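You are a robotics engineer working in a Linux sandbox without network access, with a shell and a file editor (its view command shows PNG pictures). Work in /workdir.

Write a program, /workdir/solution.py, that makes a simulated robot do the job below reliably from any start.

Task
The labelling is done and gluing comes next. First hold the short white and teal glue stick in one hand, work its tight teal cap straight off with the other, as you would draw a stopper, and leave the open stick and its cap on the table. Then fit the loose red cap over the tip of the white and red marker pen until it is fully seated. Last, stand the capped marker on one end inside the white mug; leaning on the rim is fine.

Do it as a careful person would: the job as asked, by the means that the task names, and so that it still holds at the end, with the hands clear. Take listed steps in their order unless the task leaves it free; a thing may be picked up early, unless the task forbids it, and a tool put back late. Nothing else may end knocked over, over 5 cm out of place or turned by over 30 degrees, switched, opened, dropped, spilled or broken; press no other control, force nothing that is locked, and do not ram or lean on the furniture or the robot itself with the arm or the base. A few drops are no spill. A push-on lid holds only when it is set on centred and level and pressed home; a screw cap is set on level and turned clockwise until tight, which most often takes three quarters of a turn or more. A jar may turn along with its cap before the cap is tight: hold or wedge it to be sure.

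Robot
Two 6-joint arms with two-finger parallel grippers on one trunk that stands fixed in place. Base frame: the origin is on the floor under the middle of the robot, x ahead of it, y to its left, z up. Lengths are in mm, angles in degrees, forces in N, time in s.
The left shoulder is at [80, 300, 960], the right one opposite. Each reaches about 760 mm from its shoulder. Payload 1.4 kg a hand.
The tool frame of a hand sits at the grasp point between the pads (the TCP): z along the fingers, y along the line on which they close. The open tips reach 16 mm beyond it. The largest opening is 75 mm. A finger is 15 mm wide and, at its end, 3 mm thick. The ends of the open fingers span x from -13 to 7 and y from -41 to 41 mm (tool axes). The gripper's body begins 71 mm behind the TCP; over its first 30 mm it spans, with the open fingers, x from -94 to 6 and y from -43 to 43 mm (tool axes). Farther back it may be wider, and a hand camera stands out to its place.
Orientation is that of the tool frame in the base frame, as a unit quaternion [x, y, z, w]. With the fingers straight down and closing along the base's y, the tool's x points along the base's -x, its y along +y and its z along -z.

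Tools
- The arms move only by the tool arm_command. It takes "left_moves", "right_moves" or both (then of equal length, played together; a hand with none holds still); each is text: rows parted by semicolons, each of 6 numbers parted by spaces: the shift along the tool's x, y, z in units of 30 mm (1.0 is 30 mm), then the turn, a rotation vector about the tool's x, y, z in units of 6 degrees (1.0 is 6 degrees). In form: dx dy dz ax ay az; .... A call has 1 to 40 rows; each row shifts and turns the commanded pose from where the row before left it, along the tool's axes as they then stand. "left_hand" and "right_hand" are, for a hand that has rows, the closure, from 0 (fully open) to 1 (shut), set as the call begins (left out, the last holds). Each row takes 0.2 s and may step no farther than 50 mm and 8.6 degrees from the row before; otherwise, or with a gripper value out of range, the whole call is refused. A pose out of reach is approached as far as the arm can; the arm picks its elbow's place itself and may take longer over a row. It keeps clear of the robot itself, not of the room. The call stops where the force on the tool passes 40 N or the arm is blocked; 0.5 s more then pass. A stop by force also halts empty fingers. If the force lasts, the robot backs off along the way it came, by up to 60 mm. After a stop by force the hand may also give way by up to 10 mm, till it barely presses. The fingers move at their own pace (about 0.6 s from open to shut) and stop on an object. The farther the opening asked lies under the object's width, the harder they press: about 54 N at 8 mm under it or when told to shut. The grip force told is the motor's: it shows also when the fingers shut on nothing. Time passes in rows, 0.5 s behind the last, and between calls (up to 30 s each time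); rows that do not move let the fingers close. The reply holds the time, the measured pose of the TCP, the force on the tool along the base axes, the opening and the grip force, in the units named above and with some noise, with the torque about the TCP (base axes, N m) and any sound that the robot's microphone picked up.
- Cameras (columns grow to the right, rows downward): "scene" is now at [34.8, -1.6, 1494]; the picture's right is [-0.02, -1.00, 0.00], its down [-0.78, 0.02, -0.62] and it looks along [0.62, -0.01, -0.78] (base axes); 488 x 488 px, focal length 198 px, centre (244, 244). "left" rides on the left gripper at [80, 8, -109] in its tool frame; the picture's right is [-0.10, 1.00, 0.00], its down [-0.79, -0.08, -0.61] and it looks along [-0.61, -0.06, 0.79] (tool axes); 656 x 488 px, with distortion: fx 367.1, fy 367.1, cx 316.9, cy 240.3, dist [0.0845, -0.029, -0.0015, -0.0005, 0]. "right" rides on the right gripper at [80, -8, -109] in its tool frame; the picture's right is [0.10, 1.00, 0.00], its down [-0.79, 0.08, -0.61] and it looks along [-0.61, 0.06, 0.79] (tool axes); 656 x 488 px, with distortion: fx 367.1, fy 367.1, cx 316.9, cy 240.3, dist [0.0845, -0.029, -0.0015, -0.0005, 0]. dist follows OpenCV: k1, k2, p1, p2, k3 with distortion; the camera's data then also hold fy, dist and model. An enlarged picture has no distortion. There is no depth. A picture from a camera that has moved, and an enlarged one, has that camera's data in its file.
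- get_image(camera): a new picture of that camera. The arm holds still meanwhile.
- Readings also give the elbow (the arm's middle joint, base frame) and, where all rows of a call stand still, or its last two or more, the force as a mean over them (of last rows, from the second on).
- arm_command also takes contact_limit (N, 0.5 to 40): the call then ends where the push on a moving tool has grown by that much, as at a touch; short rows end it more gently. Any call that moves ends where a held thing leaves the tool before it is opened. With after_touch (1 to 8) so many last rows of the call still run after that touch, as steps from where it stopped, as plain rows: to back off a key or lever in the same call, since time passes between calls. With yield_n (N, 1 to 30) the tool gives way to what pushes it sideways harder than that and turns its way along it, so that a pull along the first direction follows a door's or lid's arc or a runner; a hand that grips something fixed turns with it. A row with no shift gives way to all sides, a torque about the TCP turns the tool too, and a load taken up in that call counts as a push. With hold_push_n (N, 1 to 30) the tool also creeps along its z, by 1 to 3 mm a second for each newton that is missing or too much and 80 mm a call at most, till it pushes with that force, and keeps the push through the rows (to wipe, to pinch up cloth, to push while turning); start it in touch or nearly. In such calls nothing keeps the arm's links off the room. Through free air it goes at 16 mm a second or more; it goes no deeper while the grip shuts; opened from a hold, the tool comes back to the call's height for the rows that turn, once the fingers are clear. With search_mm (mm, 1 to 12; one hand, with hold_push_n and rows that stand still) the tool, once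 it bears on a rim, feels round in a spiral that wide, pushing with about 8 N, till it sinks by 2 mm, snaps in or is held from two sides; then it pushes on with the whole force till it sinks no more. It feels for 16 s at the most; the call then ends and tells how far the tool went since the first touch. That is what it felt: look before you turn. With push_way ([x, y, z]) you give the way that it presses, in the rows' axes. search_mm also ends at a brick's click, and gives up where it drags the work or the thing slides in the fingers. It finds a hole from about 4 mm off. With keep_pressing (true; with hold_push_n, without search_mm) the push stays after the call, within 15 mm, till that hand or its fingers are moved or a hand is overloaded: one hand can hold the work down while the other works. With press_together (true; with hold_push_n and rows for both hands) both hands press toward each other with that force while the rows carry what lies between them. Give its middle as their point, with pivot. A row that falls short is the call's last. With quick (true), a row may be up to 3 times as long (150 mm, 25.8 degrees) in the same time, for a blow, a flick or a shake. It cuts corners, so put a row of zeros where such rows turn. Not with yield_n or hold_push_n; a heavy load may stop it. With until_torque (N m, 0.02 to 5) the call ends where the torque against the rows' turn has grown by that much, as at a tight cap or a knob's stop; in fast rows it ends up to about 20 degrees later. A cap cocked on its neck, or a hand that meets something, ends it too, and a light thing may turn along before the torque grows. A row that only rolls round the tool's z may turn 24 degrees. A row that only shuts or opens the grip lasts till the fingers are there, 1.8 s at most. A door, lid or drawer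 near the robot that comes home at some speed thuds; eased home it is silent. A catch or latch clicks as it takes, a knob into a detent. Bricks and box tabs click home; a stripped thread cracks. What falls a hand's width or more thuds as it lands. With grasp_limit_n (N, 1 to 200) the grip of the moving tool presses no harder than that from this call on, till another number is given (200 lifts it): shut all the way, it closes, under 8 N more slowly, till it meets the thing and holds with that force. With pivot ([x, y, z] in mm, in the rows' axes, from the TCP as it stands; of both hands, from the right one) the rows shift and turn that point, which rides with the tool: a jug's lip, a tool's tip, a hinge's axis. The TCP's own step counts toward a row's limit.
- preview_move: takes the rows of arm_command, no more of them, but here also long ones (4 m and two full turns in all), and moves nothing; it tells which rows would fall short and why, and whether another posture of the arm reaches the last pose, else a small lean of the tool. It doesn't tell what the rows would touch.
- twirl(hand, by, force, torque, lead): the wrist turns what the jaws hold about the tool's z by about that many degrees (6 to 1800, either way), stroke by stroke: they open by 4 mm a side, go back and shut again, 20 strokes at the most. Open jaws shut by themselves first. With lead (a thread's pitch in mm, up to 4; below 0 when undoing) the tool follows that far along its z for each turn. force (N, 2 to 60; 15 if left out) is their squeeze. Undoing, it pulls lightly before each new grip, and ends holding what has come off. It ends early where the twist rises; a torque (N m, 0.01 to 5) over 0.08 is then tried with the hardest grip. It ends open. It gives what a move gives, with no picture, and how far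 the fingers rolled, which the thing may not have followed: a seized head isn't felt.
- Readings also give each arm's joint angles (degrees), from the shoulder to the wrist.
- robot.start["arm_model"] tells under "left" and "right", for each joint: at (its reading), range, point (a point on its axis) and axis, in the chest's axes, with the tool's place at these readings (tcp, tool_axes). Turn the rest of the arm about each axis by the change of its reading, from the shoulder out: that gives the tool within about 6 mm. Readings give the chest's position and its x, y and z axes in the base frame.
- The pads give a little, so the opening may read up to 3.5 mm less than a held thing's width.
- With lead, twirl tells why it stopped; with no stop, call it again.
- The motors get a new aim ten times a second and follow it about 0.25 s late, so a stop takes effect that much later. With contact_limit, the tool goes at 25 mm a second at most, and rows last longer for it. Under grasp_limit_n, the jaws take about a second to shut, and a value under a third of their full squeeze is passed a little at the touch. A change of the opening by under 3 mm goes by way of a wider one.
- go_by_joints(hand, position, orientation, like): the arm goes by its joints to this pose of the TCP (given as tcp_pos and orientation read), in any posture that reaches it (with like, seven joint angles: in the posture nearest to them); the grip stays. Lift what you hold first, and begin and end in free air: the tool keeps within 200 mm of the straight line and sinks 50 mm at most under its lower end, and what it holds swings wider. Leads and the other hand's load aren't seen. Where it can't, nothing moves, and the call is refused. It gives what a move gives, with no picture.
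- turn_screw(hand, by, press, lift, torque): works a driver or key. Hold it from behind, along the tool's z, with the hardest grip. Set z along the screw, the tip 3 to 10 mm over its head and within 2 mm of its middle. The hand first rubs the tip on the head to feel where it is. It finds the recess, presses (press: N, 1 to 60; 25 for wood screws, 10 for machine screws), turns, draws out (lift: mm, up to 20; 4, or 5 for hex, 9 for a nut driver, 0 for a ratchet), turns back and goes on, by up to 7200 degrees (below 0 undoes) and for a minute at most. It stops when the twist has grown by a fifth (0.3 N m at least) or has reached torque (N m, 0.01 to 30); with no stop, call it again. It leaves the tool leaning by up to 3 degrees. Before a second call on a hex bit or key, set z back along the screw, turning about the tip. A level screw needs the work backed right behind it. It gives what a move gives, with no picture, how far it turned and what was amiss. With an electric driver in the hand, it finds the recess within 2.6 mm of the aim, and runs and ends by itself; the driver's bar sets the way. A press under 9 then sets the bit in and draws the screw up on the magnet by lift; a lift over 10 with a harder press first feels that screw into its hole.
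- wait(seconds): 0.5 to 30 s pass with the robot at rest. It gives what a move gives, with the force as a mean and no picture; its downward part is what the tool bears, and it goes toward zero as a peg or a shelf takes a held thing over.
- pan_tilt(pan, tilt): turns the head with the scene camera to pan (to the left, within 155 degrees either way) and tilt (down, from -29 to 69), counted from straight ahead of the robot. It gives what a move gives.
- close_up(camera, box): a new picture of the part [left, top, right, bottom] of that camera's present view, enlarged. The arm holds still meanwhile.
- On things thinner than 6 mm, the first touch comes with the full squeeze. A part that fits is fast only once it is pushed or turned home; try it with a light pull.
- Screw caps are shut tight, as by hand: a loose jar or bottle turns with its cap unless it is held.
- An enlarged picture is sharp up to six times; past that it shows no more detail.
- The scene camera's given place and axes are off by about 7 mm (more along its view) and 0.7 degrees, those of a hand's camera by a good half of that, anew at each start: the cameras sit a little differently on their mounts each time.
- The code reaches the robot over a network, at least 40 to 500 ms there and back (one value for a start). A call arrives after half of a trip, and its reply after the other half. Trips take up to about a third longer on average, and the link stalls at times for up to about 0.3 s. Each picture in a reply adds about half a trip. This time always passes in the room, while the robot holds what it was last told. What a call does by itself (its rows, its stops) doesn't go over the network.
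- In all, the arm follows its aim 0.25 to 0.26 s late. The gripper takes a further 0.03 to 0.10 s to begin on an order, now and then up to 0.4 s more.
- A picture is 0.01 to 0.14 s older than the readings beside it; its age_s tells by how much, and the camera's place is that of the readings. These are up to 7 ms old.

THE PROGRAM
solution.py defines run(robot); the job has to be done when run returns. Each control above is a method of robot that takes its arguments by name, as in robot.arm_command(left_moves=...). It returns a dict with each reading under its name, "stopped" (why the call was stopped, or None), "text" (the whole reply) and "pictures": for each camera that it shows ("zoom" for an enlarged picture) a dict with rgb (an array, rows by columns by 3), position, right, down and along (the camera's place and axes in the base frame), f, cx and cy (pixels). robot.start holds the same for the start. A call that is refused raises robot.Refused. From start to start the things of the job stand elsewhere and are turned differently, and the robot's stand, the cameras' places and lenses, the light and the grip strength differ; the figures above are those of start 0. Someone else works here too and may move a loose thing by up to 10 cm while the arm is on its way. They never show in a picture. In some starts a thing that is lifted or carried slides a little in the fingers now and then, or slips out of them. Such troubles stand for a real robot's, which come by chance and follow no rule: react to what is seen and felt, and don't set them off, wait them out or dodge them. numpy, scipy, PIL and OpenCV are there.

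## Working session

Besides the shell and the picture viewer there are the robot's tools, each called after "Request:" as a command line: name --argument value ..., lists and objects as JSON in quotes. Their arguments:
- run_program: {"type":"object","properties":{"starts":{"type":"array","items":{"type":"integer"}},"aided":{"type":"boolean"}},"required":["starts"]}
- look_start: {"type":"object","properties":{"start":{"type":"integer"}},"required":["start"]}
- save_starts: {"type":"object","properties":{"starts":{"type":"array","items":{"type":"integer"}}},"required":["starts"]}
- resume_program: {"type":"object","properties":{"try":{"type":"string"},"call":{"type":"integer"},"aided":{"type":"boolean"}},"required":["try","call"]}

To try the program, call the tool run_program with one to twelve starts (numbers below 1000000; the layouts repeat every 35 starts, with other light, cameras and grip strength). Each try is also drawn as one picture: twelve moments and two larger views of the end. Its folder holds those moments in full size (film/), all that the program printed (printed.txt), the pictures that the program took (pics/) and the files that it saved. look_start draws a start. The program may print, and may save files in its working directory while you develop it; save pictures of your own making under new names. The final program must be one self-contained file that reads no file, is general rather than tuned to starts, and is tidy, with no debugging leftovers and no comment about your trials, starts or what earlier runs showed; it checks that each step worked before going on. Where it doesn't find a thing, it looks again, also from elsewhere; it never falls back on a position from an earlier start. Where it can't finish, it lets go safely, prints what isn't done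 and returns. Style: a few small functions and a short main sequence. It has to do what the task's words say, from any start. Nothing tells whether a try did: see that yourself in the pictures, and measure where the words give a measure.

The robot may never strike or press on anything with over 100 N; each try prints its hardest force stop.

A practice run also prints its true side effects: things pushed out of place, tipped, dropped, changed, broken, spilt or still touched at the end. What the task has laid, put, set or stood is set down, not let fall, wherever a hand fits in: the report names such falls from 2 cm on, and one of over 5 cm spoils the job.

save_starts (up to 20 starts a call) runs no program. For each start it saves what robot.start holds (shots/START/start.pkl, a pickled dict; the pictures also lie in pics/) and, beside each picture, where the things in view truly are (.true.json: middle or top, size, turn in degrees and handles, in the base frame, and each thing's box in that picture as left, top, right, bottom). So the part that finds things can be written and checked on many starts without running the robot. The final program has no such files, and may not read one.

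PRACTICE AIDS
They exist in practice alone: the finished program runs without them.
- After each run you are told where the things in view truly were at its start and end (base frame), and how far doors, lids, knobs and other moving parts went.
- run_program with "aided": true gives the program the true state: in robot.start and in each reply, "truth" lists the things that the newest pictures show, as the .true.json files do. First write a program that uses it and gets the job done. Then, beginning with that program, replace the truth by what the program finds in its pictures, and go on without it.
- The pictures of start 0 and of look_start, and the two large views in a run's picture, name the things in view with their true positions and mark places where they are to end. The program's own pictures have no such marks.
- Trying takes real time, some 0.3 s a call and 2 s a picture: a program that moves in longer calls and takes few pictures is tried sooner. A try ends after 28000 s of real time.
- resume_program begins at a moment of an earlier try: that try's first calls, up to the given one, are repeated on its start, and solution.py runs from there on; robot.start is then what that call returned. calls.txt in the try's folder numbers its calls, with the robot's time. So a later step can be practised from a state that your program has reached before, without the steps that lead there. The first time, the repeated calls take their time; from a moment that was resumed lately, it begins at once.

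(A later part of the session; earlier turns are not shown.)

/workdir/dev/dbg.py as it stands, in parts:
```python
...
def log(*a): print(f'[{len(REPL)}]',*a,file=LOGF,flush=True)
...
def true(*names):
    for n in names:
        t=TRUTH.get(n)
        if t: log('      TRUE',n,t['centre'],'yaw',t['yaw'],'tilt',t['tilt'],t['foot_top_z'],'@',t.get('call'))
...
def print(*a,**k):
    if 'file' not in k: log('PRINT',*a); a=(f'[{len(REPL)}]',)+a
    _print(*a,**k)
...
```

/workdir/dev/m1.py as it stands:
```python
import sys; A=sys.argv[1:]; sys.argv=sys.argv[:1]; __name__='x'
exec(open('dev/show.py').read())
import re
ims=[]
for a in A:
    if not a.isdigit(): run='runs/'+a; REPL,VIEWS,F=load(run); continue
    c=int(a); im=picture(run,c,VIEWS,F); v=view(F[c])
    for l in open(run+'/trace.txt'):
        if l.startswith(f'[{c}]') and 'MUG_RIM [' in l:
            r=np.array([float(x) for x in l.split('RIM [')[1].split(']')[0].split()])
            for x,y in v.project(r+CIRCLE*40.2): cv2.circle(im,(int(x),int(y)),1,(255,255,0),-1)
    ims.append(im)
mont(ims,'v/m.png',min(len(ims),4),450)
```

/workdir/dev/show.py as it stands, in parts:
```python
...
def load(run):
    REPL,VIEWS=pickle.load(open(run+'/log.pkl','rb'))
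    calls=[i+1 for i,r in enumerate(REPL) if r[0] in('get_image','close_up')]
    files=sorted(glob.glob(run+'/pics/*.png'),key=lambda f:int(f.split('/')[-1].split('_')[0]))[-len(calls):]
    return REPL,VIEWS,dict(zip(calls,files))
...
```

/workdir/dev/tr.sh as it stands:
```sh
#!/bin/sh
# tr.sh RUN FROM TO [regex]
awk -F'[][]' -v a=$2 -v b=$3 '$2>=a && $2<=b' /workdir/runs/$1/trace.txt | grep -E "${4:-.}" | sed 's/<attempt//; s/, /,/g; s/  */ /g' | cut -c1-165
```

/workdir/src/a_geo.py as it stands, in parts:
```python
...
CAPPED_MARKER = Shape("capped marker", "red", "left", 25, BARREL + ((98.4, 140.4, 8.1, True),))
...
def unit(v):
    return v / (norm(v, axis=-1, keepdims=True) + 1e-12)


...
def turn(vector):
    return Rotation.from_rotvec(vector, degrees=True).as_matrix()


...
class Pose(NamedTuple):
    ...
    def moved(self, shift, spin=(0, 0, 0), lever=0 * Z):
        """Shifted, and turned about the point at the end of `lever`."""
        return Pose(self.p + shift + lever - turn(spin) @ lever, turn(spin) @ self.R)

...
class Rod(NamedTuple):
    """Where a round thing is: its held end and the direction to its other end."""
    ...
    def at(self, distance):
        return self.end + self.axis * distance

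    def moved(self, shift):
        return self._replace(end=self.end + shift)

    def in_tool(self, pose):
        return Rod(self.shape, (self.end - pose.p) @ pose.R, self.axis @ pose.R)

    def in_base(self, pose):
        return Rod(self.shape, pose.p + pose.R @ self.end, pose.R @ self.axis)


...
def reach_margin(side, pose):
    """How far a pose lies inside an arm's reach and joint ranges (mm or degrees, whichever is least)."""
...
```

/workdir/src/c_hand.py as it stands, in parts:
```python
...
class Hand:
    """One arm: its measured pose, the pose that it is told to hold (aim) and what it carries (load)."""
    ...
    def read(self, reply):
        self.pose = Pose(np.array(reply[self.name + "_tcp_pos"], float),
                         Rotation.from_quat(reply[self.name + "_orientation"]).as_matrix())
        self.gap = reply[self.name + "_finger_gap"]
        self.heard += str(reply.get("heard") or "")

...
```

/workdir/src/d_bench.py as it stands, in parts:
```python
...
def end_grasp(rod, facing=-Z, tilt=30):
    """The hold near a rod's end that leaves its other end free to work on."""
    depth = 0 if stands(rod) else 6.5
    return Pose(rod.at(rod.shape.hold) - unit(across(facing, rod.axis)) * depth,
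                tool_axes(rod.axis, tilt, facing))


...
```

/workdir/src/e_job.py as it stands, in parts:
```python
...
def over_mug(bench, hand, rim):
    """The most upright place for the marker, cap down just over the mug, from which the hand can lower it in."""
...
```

Request:
run_program --starts '[0,7,24,29,11,13]' --aided true

```text
start 0: the program ran to its end; ended at 637 s after 542 calls; force stops 0; side effects: glue stick was pushed out of place; picture: runs/022_start0/film.png
truly, at the start (base frame, mm): glue stick middle [430.0, -141.0, 760.0], turned 0.0 degrees; marker pen middle [431.0, 3.0, 758.0], turned 0.0 degrees; mug middle [667.0, -6.0, 797.0], turned -126.0 degrees; rechargeable cell middle [579.0, 310.0, 760.0], turned -90.0 degrees; rechargeable cell middle [613.0, 310.0, 760.0], turned 90.0 degrees; left robot wheel middle [570.0, -594.0, 779.0], turned to -0.0 degrees (shut 0.0, open 360.0); cell tray middle [630.0, 310.0, 755.0], turned -90.0 degrees; glue stick cap middle [430.0, -174.0, 760.0], turned 0.0 degrees; rechargeable cell middle [647.0, 310.0, 760.0], turned -90.0 degrees; wheeled robot middle [590.0, -647.0, 814.0], turned -140.0 degrees
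truly, at the end (base frame, mm): glue stick middle [320.0, -22.0, 761.0], turned -17.0 degrees; marker pen middle [402.0, 121.0, 759.0], turned 1.0 degrees; mug middle [667.0, -6.0, 797.0], turned -126.0 degrees; marker pen cap middle [403.0, 69.0, 759.0], turned -18.0 degrees; rechargeable cell middle [579.0, 310.0, 760.0], turned -90.0 degrees; rechargeable cell middle [613.0, 310.0, 760.0], turned 90.0 degrees; glue stick cap middle [444.0, -160.0, 760.0], turned 0.0 degrees; obstacle block middle [610.0, -202.0, 795.0], turned 0.0 degrees; left robot wheel middle [570.0, -594.0, 779.0], turned to -0.0 degrees (shut 0.0, open 360.0); cell tray middle [630.0, 310.0, 755.0], turned -90.0 degrees; rechargeable cell middle [647.0, 310.0, 760.0], turned -90.0 degrees; wheeled robot middle [590.0, -647.0, 814.0], turned -140.0 degrees; rechargeable cell middle [681.0, 310.0, 760.0], turned 90.0 degrees; blue usb stick middle [748.0, -186.0, 754.0], turned -174.0 degrees; test button middle [801.0, 281.0, 768.0], slid to -0.0 (shut 0.0, open 2.0); scale middle [655.0, 515.0, 759.0], turned -90.0 degrees
truly, parts that move: left robot wheel turns from 0 (shut) to 360 (open) degrees: -0 at the start, -0 to -0 on the way, -0 at the end; scale tare button slides from 0 (shut) to 2 (open) mm: -0 at the start, -0 to -0 on the way, -0 at the end; test button slides from 0 (shut) to 2 (open) mm: -0 at the start, -0 to -0 on the way, -0 at the end; cell tester bay spring contact slides from 0 (shut) to 4 (open) mm: -0 at the start, -0 to -0 on the way, -0 at the end
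[270] Trouble: the mug is not where it was
[330] Trouble: the mug is not where it was
[390] Trouble: the mug is not where it was
[419] Trouble: the marker did not go down into the mug
[448] Trouble: the marker did not go down into the mug
[512] Trouble: the mug is not where it was
[542] Not done: stand the marker in the mug

start 7: the program ran to its end; ended at 1838 s after 1525 calls; force stops 0; side effects: glue stick was pushed out of place; picture: runs/022_start7/film.png
truly, at the start (base frame, mm): glue stick middle [530.0, -91.0, 760.0], turned 0.0 degrees; marker pen middle [531.0, 53.0, 758.0], turned 0.0 degrees; mug middle [748.0, -15.0, 797.0], turned -103.0 degrees; glue stick cap middle [530.0, -124.0, 760.0], turned 0.0 degrees; rechargeable cell middle [679.0, 360.0, 760.0], turned -90.0 degrees; rechargeable cell middle [713.0, 360.0, 760.0], turned 90.0 degrees; marker pen cap middle [610.0, 40.0, 771.0], turned -90.0 degrees; obstacle block middle [710.0, -152.0, 795.0], turned 0.0 degrees; cell tray middle [730.0, 360.0, 755.0], turned -90.0 degrees; rechargeable cell middle [747.0, 360.0, 760.0], turned -90.0 degrees; left robot wheel middle [671.0, -544.0, 779.0], turned to -0.0 degrees (shut 0.0, open 360.0); rechargeable cell middle [781.0, 360.0, 760.0], turned 90.0 degrees; wheeled robot middle [690.0, -597.0, 814.0], turned -140.0 degrees
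truly, at the end (base frame, mm): glue stick middle [442.0, -98.0, 761.0], turned -18.0 degrees; marker pen middle [733.0, 0.0, 827.0], turned -102.0 degrees; mug middle [748.0, -15.0, 797.0], turned -102.0 degrees; rechargeable cell middle [679.0, 360.0, 760.0], turned -90.0 degrees; left robot wheel middle [671.0, -544.0, 779.0], turned to -0.0 degrees (shut 0.0, open 360.0); rechargeable cell middle [713.0, 360.0, 760.0], turned 90.0 degrees; glue stick cap middle [548.0, -106.0, 760.0], turned -3.0 degrees; wheeled robot middle [690.0, -597.0, 814.0], turned -140.0 degrees; cell tray middle [730.0, 360.0, 755.0], turned -90.0 degrees; robot power switch middle [706.0, -607.0, 846.0], slid to 7.0 (shut 0.0, open 7.0); rechargeable cell middle [747.0, 360.0, 760.0], turned -90.0 degrees; obstacle block middle [710.0, -152.0, 795.0], turned 0.0 degrees; rechargeable cell middle [781.0, 360.0, 760.0], turned 90.0 degrees; scale middle [755.0, 565.0, 759.0], turned -90.0 degrees
truly, parts that move: left robot wheel turns from 0 (shut) to 360 (open) degrees: -0 at the start, -0 to -0 on the way, -0 at the end; scale tare button slides from 0 (shut) to 2 (open) mm: -0 at the start, -0 to -0 on the way, -0 at the end; right robot wheel turns from 0 (shut) to 360 (open) degrees: -0 at the start, -0 to -0 on the way, -0 at the end; robot power switch slides from 0 (shut) to 7 (open) mm: 7 at the start, 7 to 7 on the way, 7 at the end
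[652] Trouble: the cap does not go over the marker's neck
[1091] Trouble: the cap does not go over the marker's neck
[1095] Trouble: a hand did not get to where it was sent
[1294] Trouble: the mug is not where it was
[1349] Trouble: the mug is not where it was
[1409] Trouble: the mug is not where it was
[1464] Trouble: the mug is not where it was
[1525] Done.

start 24: the program ran to its end; ended at 832 s after 522 calls; force stops 0; side effects: none; picture: runs/022_start24/film.png
truly, at the start (base frame, mm): glue stick middle [380.0, -41.0, 760.0], turned 0.0 degrees; marker pen middle [381.0, 103.0, 758.0], turned 0.0 degrees; mug middle [729.0, 100.0, 797.0], turned -25.0 degrees; rechargeable cell middle [529.0, 410.0, 760.0], turned -90.0 degrees; marker pen cap middle [460.0, 90.0, 771.0], turned -90.0 degrees; cell tray middle [580.0, 410.0, 755.0], turned -90.0 degrees; left robot wheel middle [521.0, -494.0, 779.0], turned to -0.0 degrees (shut 0.0, open 360.0); glue stick cap middle [380.0, -74.0, 760.0], turned 0.0 degrees; obstacle block middle [560.0, -102.0, 795.0], turned 0.0 degrees; rechargeable cell middle [631.0, 410.0, 760.0], turned 90.0 degrees; wheeled robot middle [540.0, -547.0, 814.0], turned -140.0 degrees; scale tare button middle [519.0, 560.0, 769.0], slid to -0.0 (shut 0.0, open 2.0); blue usb stick middle [699.0, -86.0, 754.0], turned -174.0 degrees; scale middle [605.0, 615.0, 759.0], turned -90.0 degrees; cell tester middle [768.0, 395.0, 764.0], turned -84.0 degrees; red usb stick middle [759.0, -81.0, 754.0], turned -174.0 degrees
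truly, at the end (base frame, mm): glue stick middle [383.0, -78.0, 760.0], turned -17.0 degrees; marker pen middle [405.0, 117.0, 759.0], turned 2.0 degrees; mug middle [729.0, 100.0, 797.0], turned -25.0 degrees; marker pen cap middle [406.0, 65.0, 759.0], turned 1.0 degrees; left robot wheel middle [521.0, -494.0, 779.0], turned to -0.0 degrees (shut 0.0, open 360.0); wheeled robot middle [540.0, -547.0, 814.0], turned -140.0 degrees; glue stick cap middle [304.0, -118.0, 760.0], turned 0.0 degrees; cell tray middle [580.0, 410.0, 755.0], turned -90.0 degrees; obstacle block middle [560.0, -102.0, 795.0], turned 0.0 degrees; blue usb stick middle [699.0, -86.0, 754.0], turned -174.0 degrees; trackpad middle [794.0, -546.0, 762.0], slid to -0.0 (shut 0.0, open 1.0); red usb stick middle [759.0, -81.0, 754.0], turned -174.0 degrees; cell tester middle [768.0, 395.0, 764.0], turned -84.0 degrees
truly, parts that move: left robot wheel turns from 0 (shut) to 360 (open) degrees: -0 at the start, -0 to -0 on the way, -0 at the end; scale tare button slides from 0 (shut) to 2 (open) mm: -0 at the start, -0 to -0 on the way, -0 at the end; test button slides from 0 (shut) to 2 (open) mm: -0 at the start, -0 to -0 on the way, -0 at the end; cell tester bay spring contact slides from 0 (shut) to 4 (open) mm: -0 at the start, -0 to -0 on the way, -0 at the end; servo arm turns from -95 (shut) to 95 (open) degrees: 0 at the start, 0 to 0 on the way, 0 at the end; left charger bay spring contact slides from 0 (shut) to 4 (open) mm: -0 at the start, -0 to -0 on the way, -0 at the end; trackpad slides from 0 (shut) to 1 (open) mm: -0 at the start, -0 to -0 on the way, -0 at the end
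[244] Trouble: the marker did not go down into the mug
[300] Trouble: the mug is not where it was
[325] Trouble: the marker did not go down into the mug
[381] Trouble: the mug is not where it was
[437] Trouble: the mug is not where it was
[493] Trouble: the mug is not where it was
[522] Not done: stand the marker in the mug

start 29: the program ran to its end; ended at 270 s after 203 calls; force stops 0; side effects: glue stick was pushed out of place; picture: runs/022_start29/film.png
truly, at the start (base frame, mm): glue stick middle [480.0, -191.0, 760.0], turned 0.0 degrees; marker pen middle [481.0, -47.0, 758.0], turned 0.0 degrees; mug middle [775.0, -47.0, 797.0], turned -72.0 degrees; scale tare button middle [619.0, 410.0, 769.0], slid to -0.0 (shut 0.0, open 2.0); rechargeable cell middle [629.0, 260.0, 760.0], turned -90.0 degrees
truly, at the end (base frame, mm): glue stick middle [362.0, -20.0, 760.0], turned -20.0 degrees; marker pen middle [545.0, -95.0, 759.0], turned 37.0 degrees; mug middle [775.0, -47.0, 797.0], turned -72.0 degrees; marker pen cap middle [412.0, -114.0, 771.0], turned -92.0 degrees; glue stick cap middle [482.0, -178.0, 760.0], turned -1.0 degrees; scale tare button middle [619.0, 410.0, 769.0], slid to -0.0 (shut 0.0, open 2.0); rechargeable cell middle [629.0, 260.0, 760.0], turned -90.0 degrees; obstacle block middle [660.0, -252.0, 795.0], turned 0.0 degrees; rechargeable cell middle [663.0, 260.0, 760.0], turned 90.0 degrees; scale middle [705.0, 465.0, 759.0], turned -90.0 degrees; cell tray middle [680.0, 260.0, 755.0], turned -90.0 degrees; rechargeable cell middle [697.0, 260.0, 760.0], turned -90.0 degrees; wire offcut middle [721.0, 350.0, 751.0], turned -70.0 degrees; rechargeable cell middle [731.0, 260.0, 760.0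], turned 90.0 degrees; wire offcut middle [781.0, 356.0, 751.0], turned -20.0 degrees; blue usb stick middle [799.0, -236.0, 754.0], turned -174.0 degrees
truly, parts that move: scale tare button slides from 0 (shut) to 2 (open) mm: -0 at the start, -0 to -0 on the way, -0 at the end; left robot wheel turns from 0 (shut) to 360 (open) degrees: -0 at the start, -0 to -0 on the way, -0 at the end
[145] Trouble: the marker is not where it was
[153] Trouble: no hand gets at the marker
[160] Trouble: no hand gets at the marker
[167] Trouble: no hand gets at the marker
[174] Trouble: no hand gets at the marker
[181] Trouble: no hand gets at the marker
[203] Not done: cap the marker; stand the marker in the mug

start 11: the program ran to its end; ended at 706 s after 581 calls; force stops 0; side effects: glue stick was pushed out of place; picture: runs/022_start11/film.png
truly, at the start (base frame, mm): glue stick middle [380.0, -91.0, 760.0], turned 0.0 degrees; marker pen middle [381.0, 53.0, 758.0], turned 0.0 degrees; mug middle [645.0, -6.0, 797.0], turned -70.0 degrees; rechargeable cell middle [529.0, 360.0, 760.0], turned -90.0 degrees; glue stick cap middle [380.0, -124.0, 760.0], turned 0.0 degrees; rechargeable cell middle [563.0, 360.0, 760.0], turned 90.0 degrees; cell tray middle [580.0, 360.0, 755.0], turned -90.0 degrees; obstacle block middle [560.0, -152.0, 795.0], turned 0.0 degrees; rechargeable cell middle [597.0, 360.0, 760.0], turned -90.0 degrees; scale tare button middle [519.0, 510.0, 769.0], slid to -0.0 (shut 0.0, open 2.0); rechargeable cell middle [631.0, 360.0, 760.0], turned 90.0 degrees; marker pen cap middle [460.0, 40.0, 771.0], turned -90.0 degrees; left robot wheel middle [521.0, -544.0, 779.0], turned to -0.0 degrees (shut 0.0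, open 360.0); wheeled robot middle [540.0, -597.0, 814.0], turned -140.0 degrees; scale middle [605.0, 565.0, 759.0], turned -90.0 degrees; blue usb stick middle [699.0, -136.0, 754.0], turned -174.0 degrees
truly, at the end (base frame, mm): glue stick middle [419.0, -142.0, 761.0], turned -23.0 degrees; marker pen middle [393.0, 120.0, 758.0], turned -4.0 degrees; mug middle [645.0, -6.0, 797.0], turned -70.0 degrees; marker pen cap middle [389.0, 68.0, 758.0], turned -3.0 degrees; left robot wheel middle [521.0, -544.0, 779.0], turned to -0.0 degrees (shut 0.0, open 360.0); wheeled robot middle [540.0, -597.0, 814.0], turned -140.0 degrees; rechargeable cell middle [563.0, 360.0, 760.0], turned 90.0 degrees; cell tray middle [580.0, 360.0, 755.0], turned -90.0 degrees; rechargeable cell middle [597.0, 360.0, 760.0], turned -90.0 degrees; obstacle block middle [560.0, -152.0, 795.0], turned 0.0 degrees; glue stick cap middle [324.0, -119.0, 760.0], turned 0.0 degrees; rechargeable cell middle [631.0, 360.0, 760.0], turned 90.0 degrees; test button middle [751.0, 331.0, 768.0], slid to -0.0 (shut 0.0, open 2.0); blue usb stick middle [699.0, -136.0, 754.0], turned -174.0 degrees; cell tester middle [768.0, 345.0, 764.0], turned -84.0 degrees; trackpad middle [794.0, -596.0, 762.0], slid to -0.0 (shut 0.0, open 1.0)
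truly, parts that move: scale tare button slides from 0 (shut) to 2 (open) mm: -0 at the start, -0 to -0 on the way, -0 at the end; left robot wheel turns from 0 (shut) to 360 (open) degrees: -0 at the start, -0 to -0 on the way, -0 at the end; test button slides from 0 (shut) to 2 (open) mm: -0 at the start, -0 to -0 on the way, -0 at the end; cell tester bay spring contact slides from 0 (shut) to 4 (open) mm: -0 at the start, -0 to -0 on the way, -0 at the end; trackpad slides from 0 (shut) to 1 (open) mm: -0 at the start, -0 to -0 on the way, -0 at the end; right charger bay spring contact slides from 0 (shut) to 4 (open) mm: -0 at the start, -0 to -0 on the way, -0 at the end
[265] Trouble: the mug is not where it was
[322] Trouble: the mug is not where it was
[381] Trouble: the mug is not where it was
[439] Trouble: the mug is not where it was
[498] Trouble: the mug is not where it was
[554] Trouble: the mug is not where it was
[581] Not done: stand the marker in the mug

start 13: the program ran to its end; ended at 683 s after 498 calls; force stops 0; side effects: glue stick was pushed out of place; picture: runs/022_start13/film.png
truly, at the start (base frame, mm): glue stick middle [480.0, 9.0, 760.0], turned 0.0 degrees; marker pen middle [481.0, 153.0, 758.0], turned 0.0 degrees; mug middle [812.0, 198.0, 797.0], turned -175.0 degrees; glue stick cap middle [480.0, -24.0, 760.0], turned 0.0 degrees; wheeled robot middle [640.0, -497.0, 814.0], turned -140.0 degrees; robot power switch middle [656.0, -507.0, 846.0], slid to 7.0 (shut 0.0, open 7.0); obstacle block middle [660.0, -52.0, 795.0], turned 0.0 degrees; marker pen cap middle [560.0, 140.0, 771.0], turned -90.0 degrees
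truly, at the end (base frame, mm): glue stick middle [482.0, -47.0, 761.0], turned 162.0 degrees; marker pen middle [400.0, 121.0, 758.0], turned -1.0 degrees; mug middle [813.0, 198.0, 797.0], turned -175.0 degrees; marker pen cap middle [399.0, 69.0, 758.0], turned -1.0 degrees; left robot wheel middle [621.0, -444.0, 779.0], turned to -0.0 degrees (shut 0.0, open 360.0); wheeled robot middle [640.0, -497.0, 814.0], turned -140.0 degrees; glue stick cap middle [406.0, -86.0, 760.0], turned 1.0 degrees; obstacle block middle [660.0, -52.0, 795.0], turned 0.0 degrees; cell tray middle [680.0, 460.0, 755.0], turned -90.0 degrees; rechargeable cell middle [697.0, 460.0, 760.0], turned -90.0 degrees
truly, parts that move: robot power switch slides from 0 (shut) to 7 (open) mm: 7 at the start, 7 to 7 on the way, 7 at the end; scale tare button slides from 0 (shut) to 2 (open) mm: -0 at the start, -0 to -0 on the way, -0 at the end; left robot wheel turns from 0 (shut) to 360 (open) degrees: -0 at the start, -0 to -0 on the way, -0 at the end; cell tester bay spring contact slides from 0 (shut) to 4 (open) mm: -0 at the start, -0 to -0 on the way, -0 at the end; test button slides from 0 (shut) to 2 (open) mm: -0 at the start, -0 to -0 on the way, -0 at the end; right charger bay spring contact slides from 0 (shut) to 4 (open) mm: -0 at the start, -0 to -0 on the way, -0 at the end; left charger bay spring contact slides from 0 (shut) to 4 (open) mm: -0 at the start, -0 to -0 on the way, -0 at the end
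[292] Trouble: the marker did not go down into the mug
[327] Trouble: the marker did not go down into the mug
[364] Trouble: the mug is not where it was
[401] Trouble: the mug is not where it was
[437] Trouble: the mug is not where it was
[473] Trouble: the mug is not where it was
[498] Not done: stand the marker in the mug
```

```bash
cd /workdir && export PYTHONPATH=$PYTHONPATH:dev; python dev/m1.py 022_start0 270 419 022_start11 265 022_start13 292 364 022_start24 244 300 022_start7 1294; python - <<'E'
import re,pickle
for s,cs in ((0,(270,419)),(11,(265,)),(13,(292,364)),(24,(244,300)),(7,(1294,))):
    L=open(f'runs/022_start{s}/trace.txt').readlines()
    for c in cs:
        cur=[];z=[]
        for l in L:
            if l[0]!='[': continue
            k=int(l[1:l.index(']')])
            if c-40<k<c and ' lower<' in l:
                n=[float(x) for x in re.findall(r'-?\d+\.\d+',l)]; cur.append(round(-n[5])); z.append(n[2]); m=l.split()[-1]
            if k==c and 'TRUE marker' in l: t=l.split('cap')[1].strip()
        print(s,c,len(cur),cur[-12:-1],z[-1],'marg',m,t)
E
```

```text
0 270 36 [10, 10, 11, 10, 10, 9, 10, 10, 11, 14, 17] 866.9 marg 54 [674.0, 1.0, 779.0] yaw 149.0 tilt 165 [757.0, 802.0] @ 270
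0 419 16 [13, 13, 16, 20, 23, 16, 3, 4, 6, 10, 12] 979.1 marg 42 [652.0, 11.0, 890.0] yaw 149.0 tilt 166 [868.0, 913.0] @ 419
11 265 36 [7, 6, 7, 7, 7, 6, 7, 6, 7, 12, 15] 869.4 marg 70 [630.0, 5.0, 778.0] yaw 157.0 tilt 175 [757.0, 800.0] @ 265
13 292 15 [-2, -1, -2, -1, 0, -3, -1, -1, -1, 3, 7] 931.1 marg 57 [787.0, 187.0, 866.0] yaw -151.0 tilt 156 [842.0, 890.0] @ 292
13 364 17 [-4, -3, -5, -4, -5, -4, -4, -5, -2, 3, 7] 926.1 marg 56 [786.0, 187.0, 866.0] yaw -151.0 tilt 152 [842.0, 890.0] @ 364
24 244 5 [-3, -1, 2, 6] 983.2 marg 52 [703.0, 108.0, 886.0] yaw 173.0 tilt 174 [864.0, 908.0] @ 244
24 300 34 [9, 7, 9, 7, 8, 8, 7, 9, 10, 14, 18] 874.7 marg 64 [717.0, 102.0, 779.0] yaw 174.0 tilt 171 [756.0, 801.0] @ 300
7 1294 36 [7, 7, 9, 7, 8, 8, 10, 10, 13, 17, 20] 867.1 marg 35 [760.0, -11.0, 779.0] yaw -147.0 tilt 161 [755.0, 803.0] @ 1294
```

View /workdir/v/m.png

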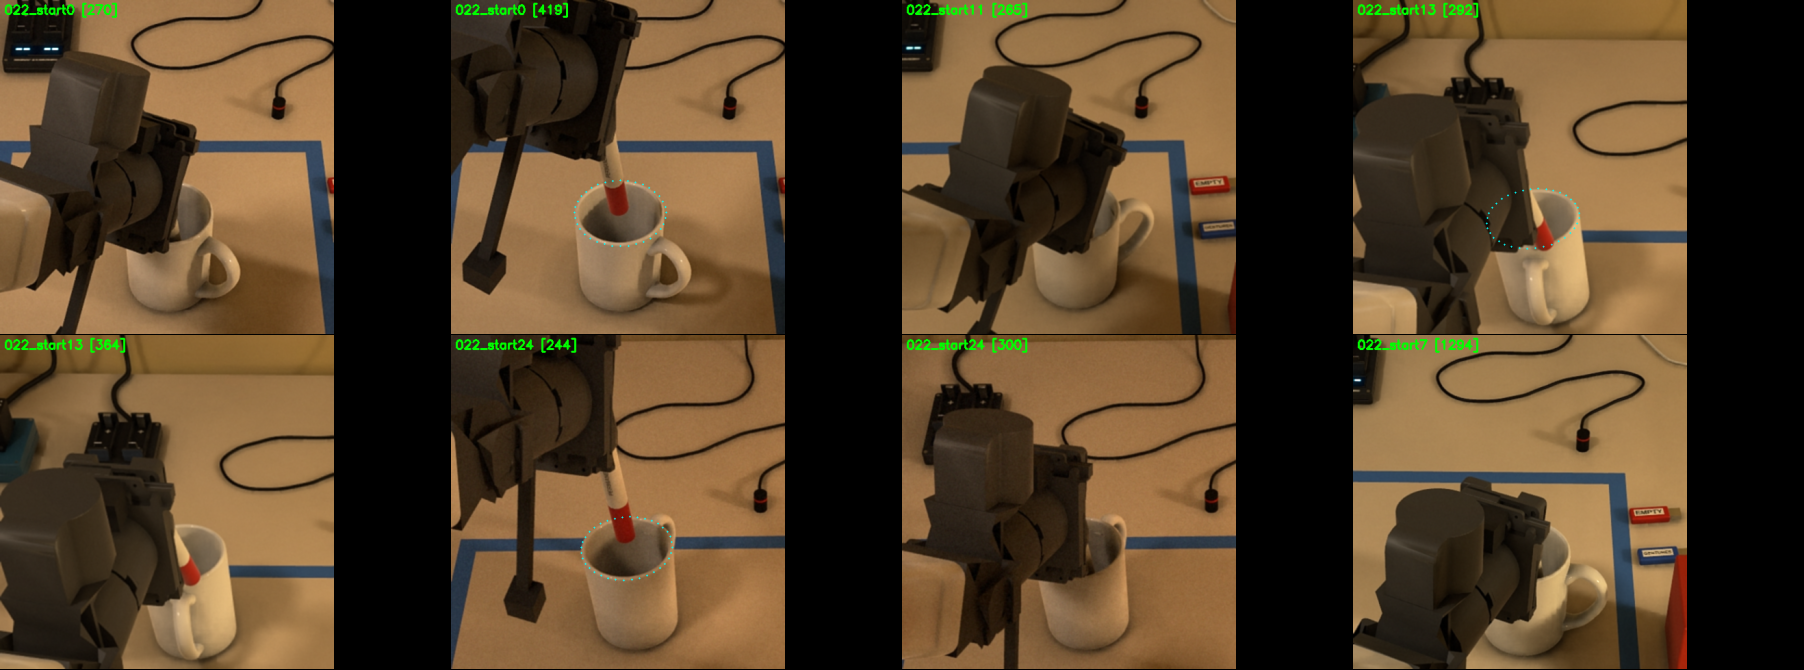

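```bash
cd /workdir && export PYTHONPATH=$PYTHONPATH:dev && cat > dev/m2.py <<'E'
import pickle,json,glob
for f in sorted(glob.glob('src/*.py')): exec(open(f).read())
np.set_printoptions(precision=0,suppress=True,linewidth=200)
for run in sorted(glob.glob('runs/02[12]_*')):
    R,V=pickle.load(open(run+'/log.pkl','rb')); S=pickle.load(open(run+'/states.pkl','rb')); n=0
    for k,eye,axes,shape,end,axis,s in V:
        if shape[0]=='capped marker' and R[k-1][1].get('camera')=='scene' and n<2:
            n+=1; r=R[k-3][2]; P=Pose(np.array(r['left_tcp_pos']),Rotation.from_quat(r['left_orientation']).as_matrix()); l=S[k]['left']['load']
            h=Rod(CAPPED_MARKER,np.array(l[1]),np.array(l[2])).in_base(P); T={t['name']:np.array(t['centre']) for t in R[k-1][2]['truth']+R[k-2][2]['truth']}
            if 'marker pen' not in T or n==1: continue
            a=unit(T['marker pen cap']-T['marker pen']); tip=T['marker pen cap']+21*a
            print(run[5:],k,'true tip',tip,'read-true',h.at(140.4)-tip,'scene-true',end+axis*140.4-tip,'ax',a*57,h.axis*57,'load',np.array(l[1]),round(np.degrees(np.arcsin(l[2][2]))))
L=Hand.__new__(Hand); L.side=1; q=Rod(CAPPED_MARKER,0*Z,Y); L.load=q.in_tool(end_grasp(q)); o=[]
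for s in range(35):
    T={t['name']:t for f in glob.glob(f'shots/{s}/pics/*scene*.true.json') for t in (lambda d:d if isinstance(d,list) else d['things'])(json.load(open(f)))}
    if 'mug' not in T: continue
    m=T['mug']; c=np.array([*m['centre'][:2],845])-17*turn(Z*m['yaw'])@X; P=over_mug(None,L,c); a=L.load.in_base(P).axis
    o.append((s,int(c[0]),int(c[1]),int(round(np.degrees(np.arccos(-a[2])))),int(min(reach_margin(1,P),reach_margin(1,P.moved(a*120))))))
print(sorted(o,key=lambda x:(-x[3],x[4]))[:14],len(o))
E
python dev/m2.py
```

```text
021_start24 263 true tip [700. 107. 881.] read-true [-0.  3.  5.] scene-true [-1.  4. 11.] ax [  2.  -3. -57.] [  1.  -2. -57.] load [-29.   2.  -3.] 27
021_start9 293 true tip [696. 129. 882.] read-true [ 1. -8.  5.] scene-true [-10.  -2.   1.] ax [  0.   0. -57.] [  1.  -3. -57.] load [-25.   4.  -6.] 31
022_start0 232 true tip [648.  12. 888.] read-true [ 2.  4. -5.] scene-true [-3. -8. -1.] ax [ 11.  -5. -56.] [  9.  -5. -56.] load [-24.  -0.  -5.] 46
022_start11 227 true tip [625.  10. 887.] read-true [-7. -6. -3.] scene-true [-0. -5.  4.] ax [  3.   3. -57.] [ -2.  -1. -57.] load [-26.   2.  -3.] 30
022_start13 275 true tip [770. 193. 896.] read-true [ -0.   0. -19.] scene-true [ 8.  7. -8.] ax [ 22.  -1. -53.] [ 19.  -3. -54.] load [-26.   0. -12.] 33
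022_start24 237 true tip [700. 108. 880.] read-true [1. 3. 5.] scene-true [-2.  4. 12.] ax [  3.  -2. -57.] [  3.  -1. -57.] load [-27.  -0.  -3.] 29
022_start7 1256 true tip [724.   7. 880.] read-true [-0. -2.  1.] scene-true [-0.  3.  9.] ax [ 15.  -4. -55.] [ 14.  -5. -55.] load [-27.  -1.  -4.] 27
[(29, 769, -30, 25, 21), (13, 828, 199, 20, 19), (16, 760, 0, 15, 19), (7, 751, 1, 15, 27), (25, 742, -19, 15, 27), (6, 778, 109, 10, 19), (34, 745, 43, 10, 30), (19, 768, 152, 10, 37), (20, 704, -27, 10, 38), (30, 732, 38, 10, 39), (4, 736, 54, 10, 41), (12, 683, -58, 10, 42), (28, 706, -14, 10, 42), (8, 732, 49, 10, 43)] 35
```

```bash
cd /workdir && export PYTHONPATH=$PYTHONPATH:dev && dev/tr.sh 022_start7 180 330 'MISFIT|MEET|STEER|mv r enter' | sed 's/STEER \[[^]]*\]/ST/' | cut -c1-100 | head -24;  dev/tr.sh 022_start7 180 652 'EXTRA' | cut -c60-120 | sort | uniq -c | sort -rn | head -3; python - <<'E'
import pickle
R,_=pickle.load(open('runs/022_start7/log.pkl','rb'))
for c in (215,230,260,300):
    print(c,R[c-1][2].get('right_joint angles'),R[c-1][2].get('right_tcp_pos'),R[c-1][2].get('right_wrist_force'))
E
for s in 0 24 11 13; do echo $s $(grep -c MISFIT runs/022_start$s/trace.txt) $(grep -c 'mv r enter' runs/022_start$s/trace.txt) $(grep -m1 MISFIT runs/022_start$s/trace.txt); done
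```

```text
[196] MEETING_POSES [array([509.93,-99. ,860.1 ]),array([505.43, 24.37,860.59])]
[205] MISFIT off [-2.25 0.04 6.75] spin [11.01 0.07 8.47] gap 62.4
[220] ST calls 15 left [-4.22 11.05 31.98] lead [0. 0. 0.] L [506.1,24.3,869.3]
[223] MISFIT off [-4.49 -6.87 31.77] spin [-2.57 0.45 -6.02] gap 30.9
[238] ST calls 15 left [ 0.08 -0.57 6.42] lead [ 3.05 -0.75 -2.98] L [506.5,23.9,869.4]
[241] MISFIT off [ 2.42 0.62 -0.05] spin [ 0.73 0.95 -5.72] gap 31.9
[256] ST calls 15 left [ 1.7 -0.11 1.55] lead [ 5.09 -1.69 4.55] L [506.6,23.6,869.3]
[259] MISFIT off [0.98 0.01 1.53] spin [-0.59 0.74 -5.78] gap 20.9
[274] ST calls 15 left [ 5.53 -2.11 4.17] lead [0. 0. 0.] L [506.7,23.5,869.1]
[277] MISFIT off [3.06 0.15 4.22] spin [ 0.88 1.02 -5.67] gap 20.9
[292] ST calls 15 left [ 4.7 -3.03 3.16] lead [0. 0. 0.] L [506.8,23.4,869.0]
[295] MISFIT off [1.89 0.05 2.71] spin [-0.24 0.84 -5.78] gap 19.4
[310] ST calls 15 left [ 6.24 -3.18 5.43] lead [0. 0. 0.] L [506.8,23.4,868.8]
[313] MISFIT off [ 3.01 -0.31 6.49] spin [-0.63 0.72 -5.5 ] gap 18.4
[328] ST calls 15 left [ 3.21 -3.88 3.65] lead [0. 0. 0.] L [506.9,23.3,868.7]
    359 the arm can': 'row 1 (row 1: joint 4 at its end (1 is at the 
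      1 the arm can': 'row 4 (row 4: joint 4 at its end (1 is at the 
215 [0.6, 78.2, 0.0, 40.0, 74.5, 33.4, 66.6] [535.0, -134.1, 826.9] [-7.9, 4.0, -2.8]
230 [2.0, 70.9, 0.0, 46.2, 76.8, 34.8, 68.9] [521.1, -123.9, 860.8] [-2.5, 3.3, -4.5]
260 [3.1, 71.8, 0.0, 45.6, 76.4, 34.1, 70.4] [520.5, -113.6, 857.7] [-4.3, 2.7, -4.2]
300 [3.2, 72.0, 0.0, 45.8, 76.5, 34.1, 70.6] [518.8, -112.7, 855.4] [-1.1, 3.7, -3.3]
0 5 1 [171] MISFIT off [-8.32 -0.01 7.73] spin [0.25 0.01 1.13] gap 58.9
24 6 1 [167] MISFIT off [ 8.31 0.16 11.98] spin [6.28 0.05 4.02] gap 60.9
11 6 1 [165] MISFIT off [-9.92 0.03 7.78] spin [ 6.63 0.03 -0.31] gap 50.9
13 6 1 [209] MISFIT off [-14.86 0.29 31.55] spin [ 5.07 -0.01 1.59] gap 50.9
```

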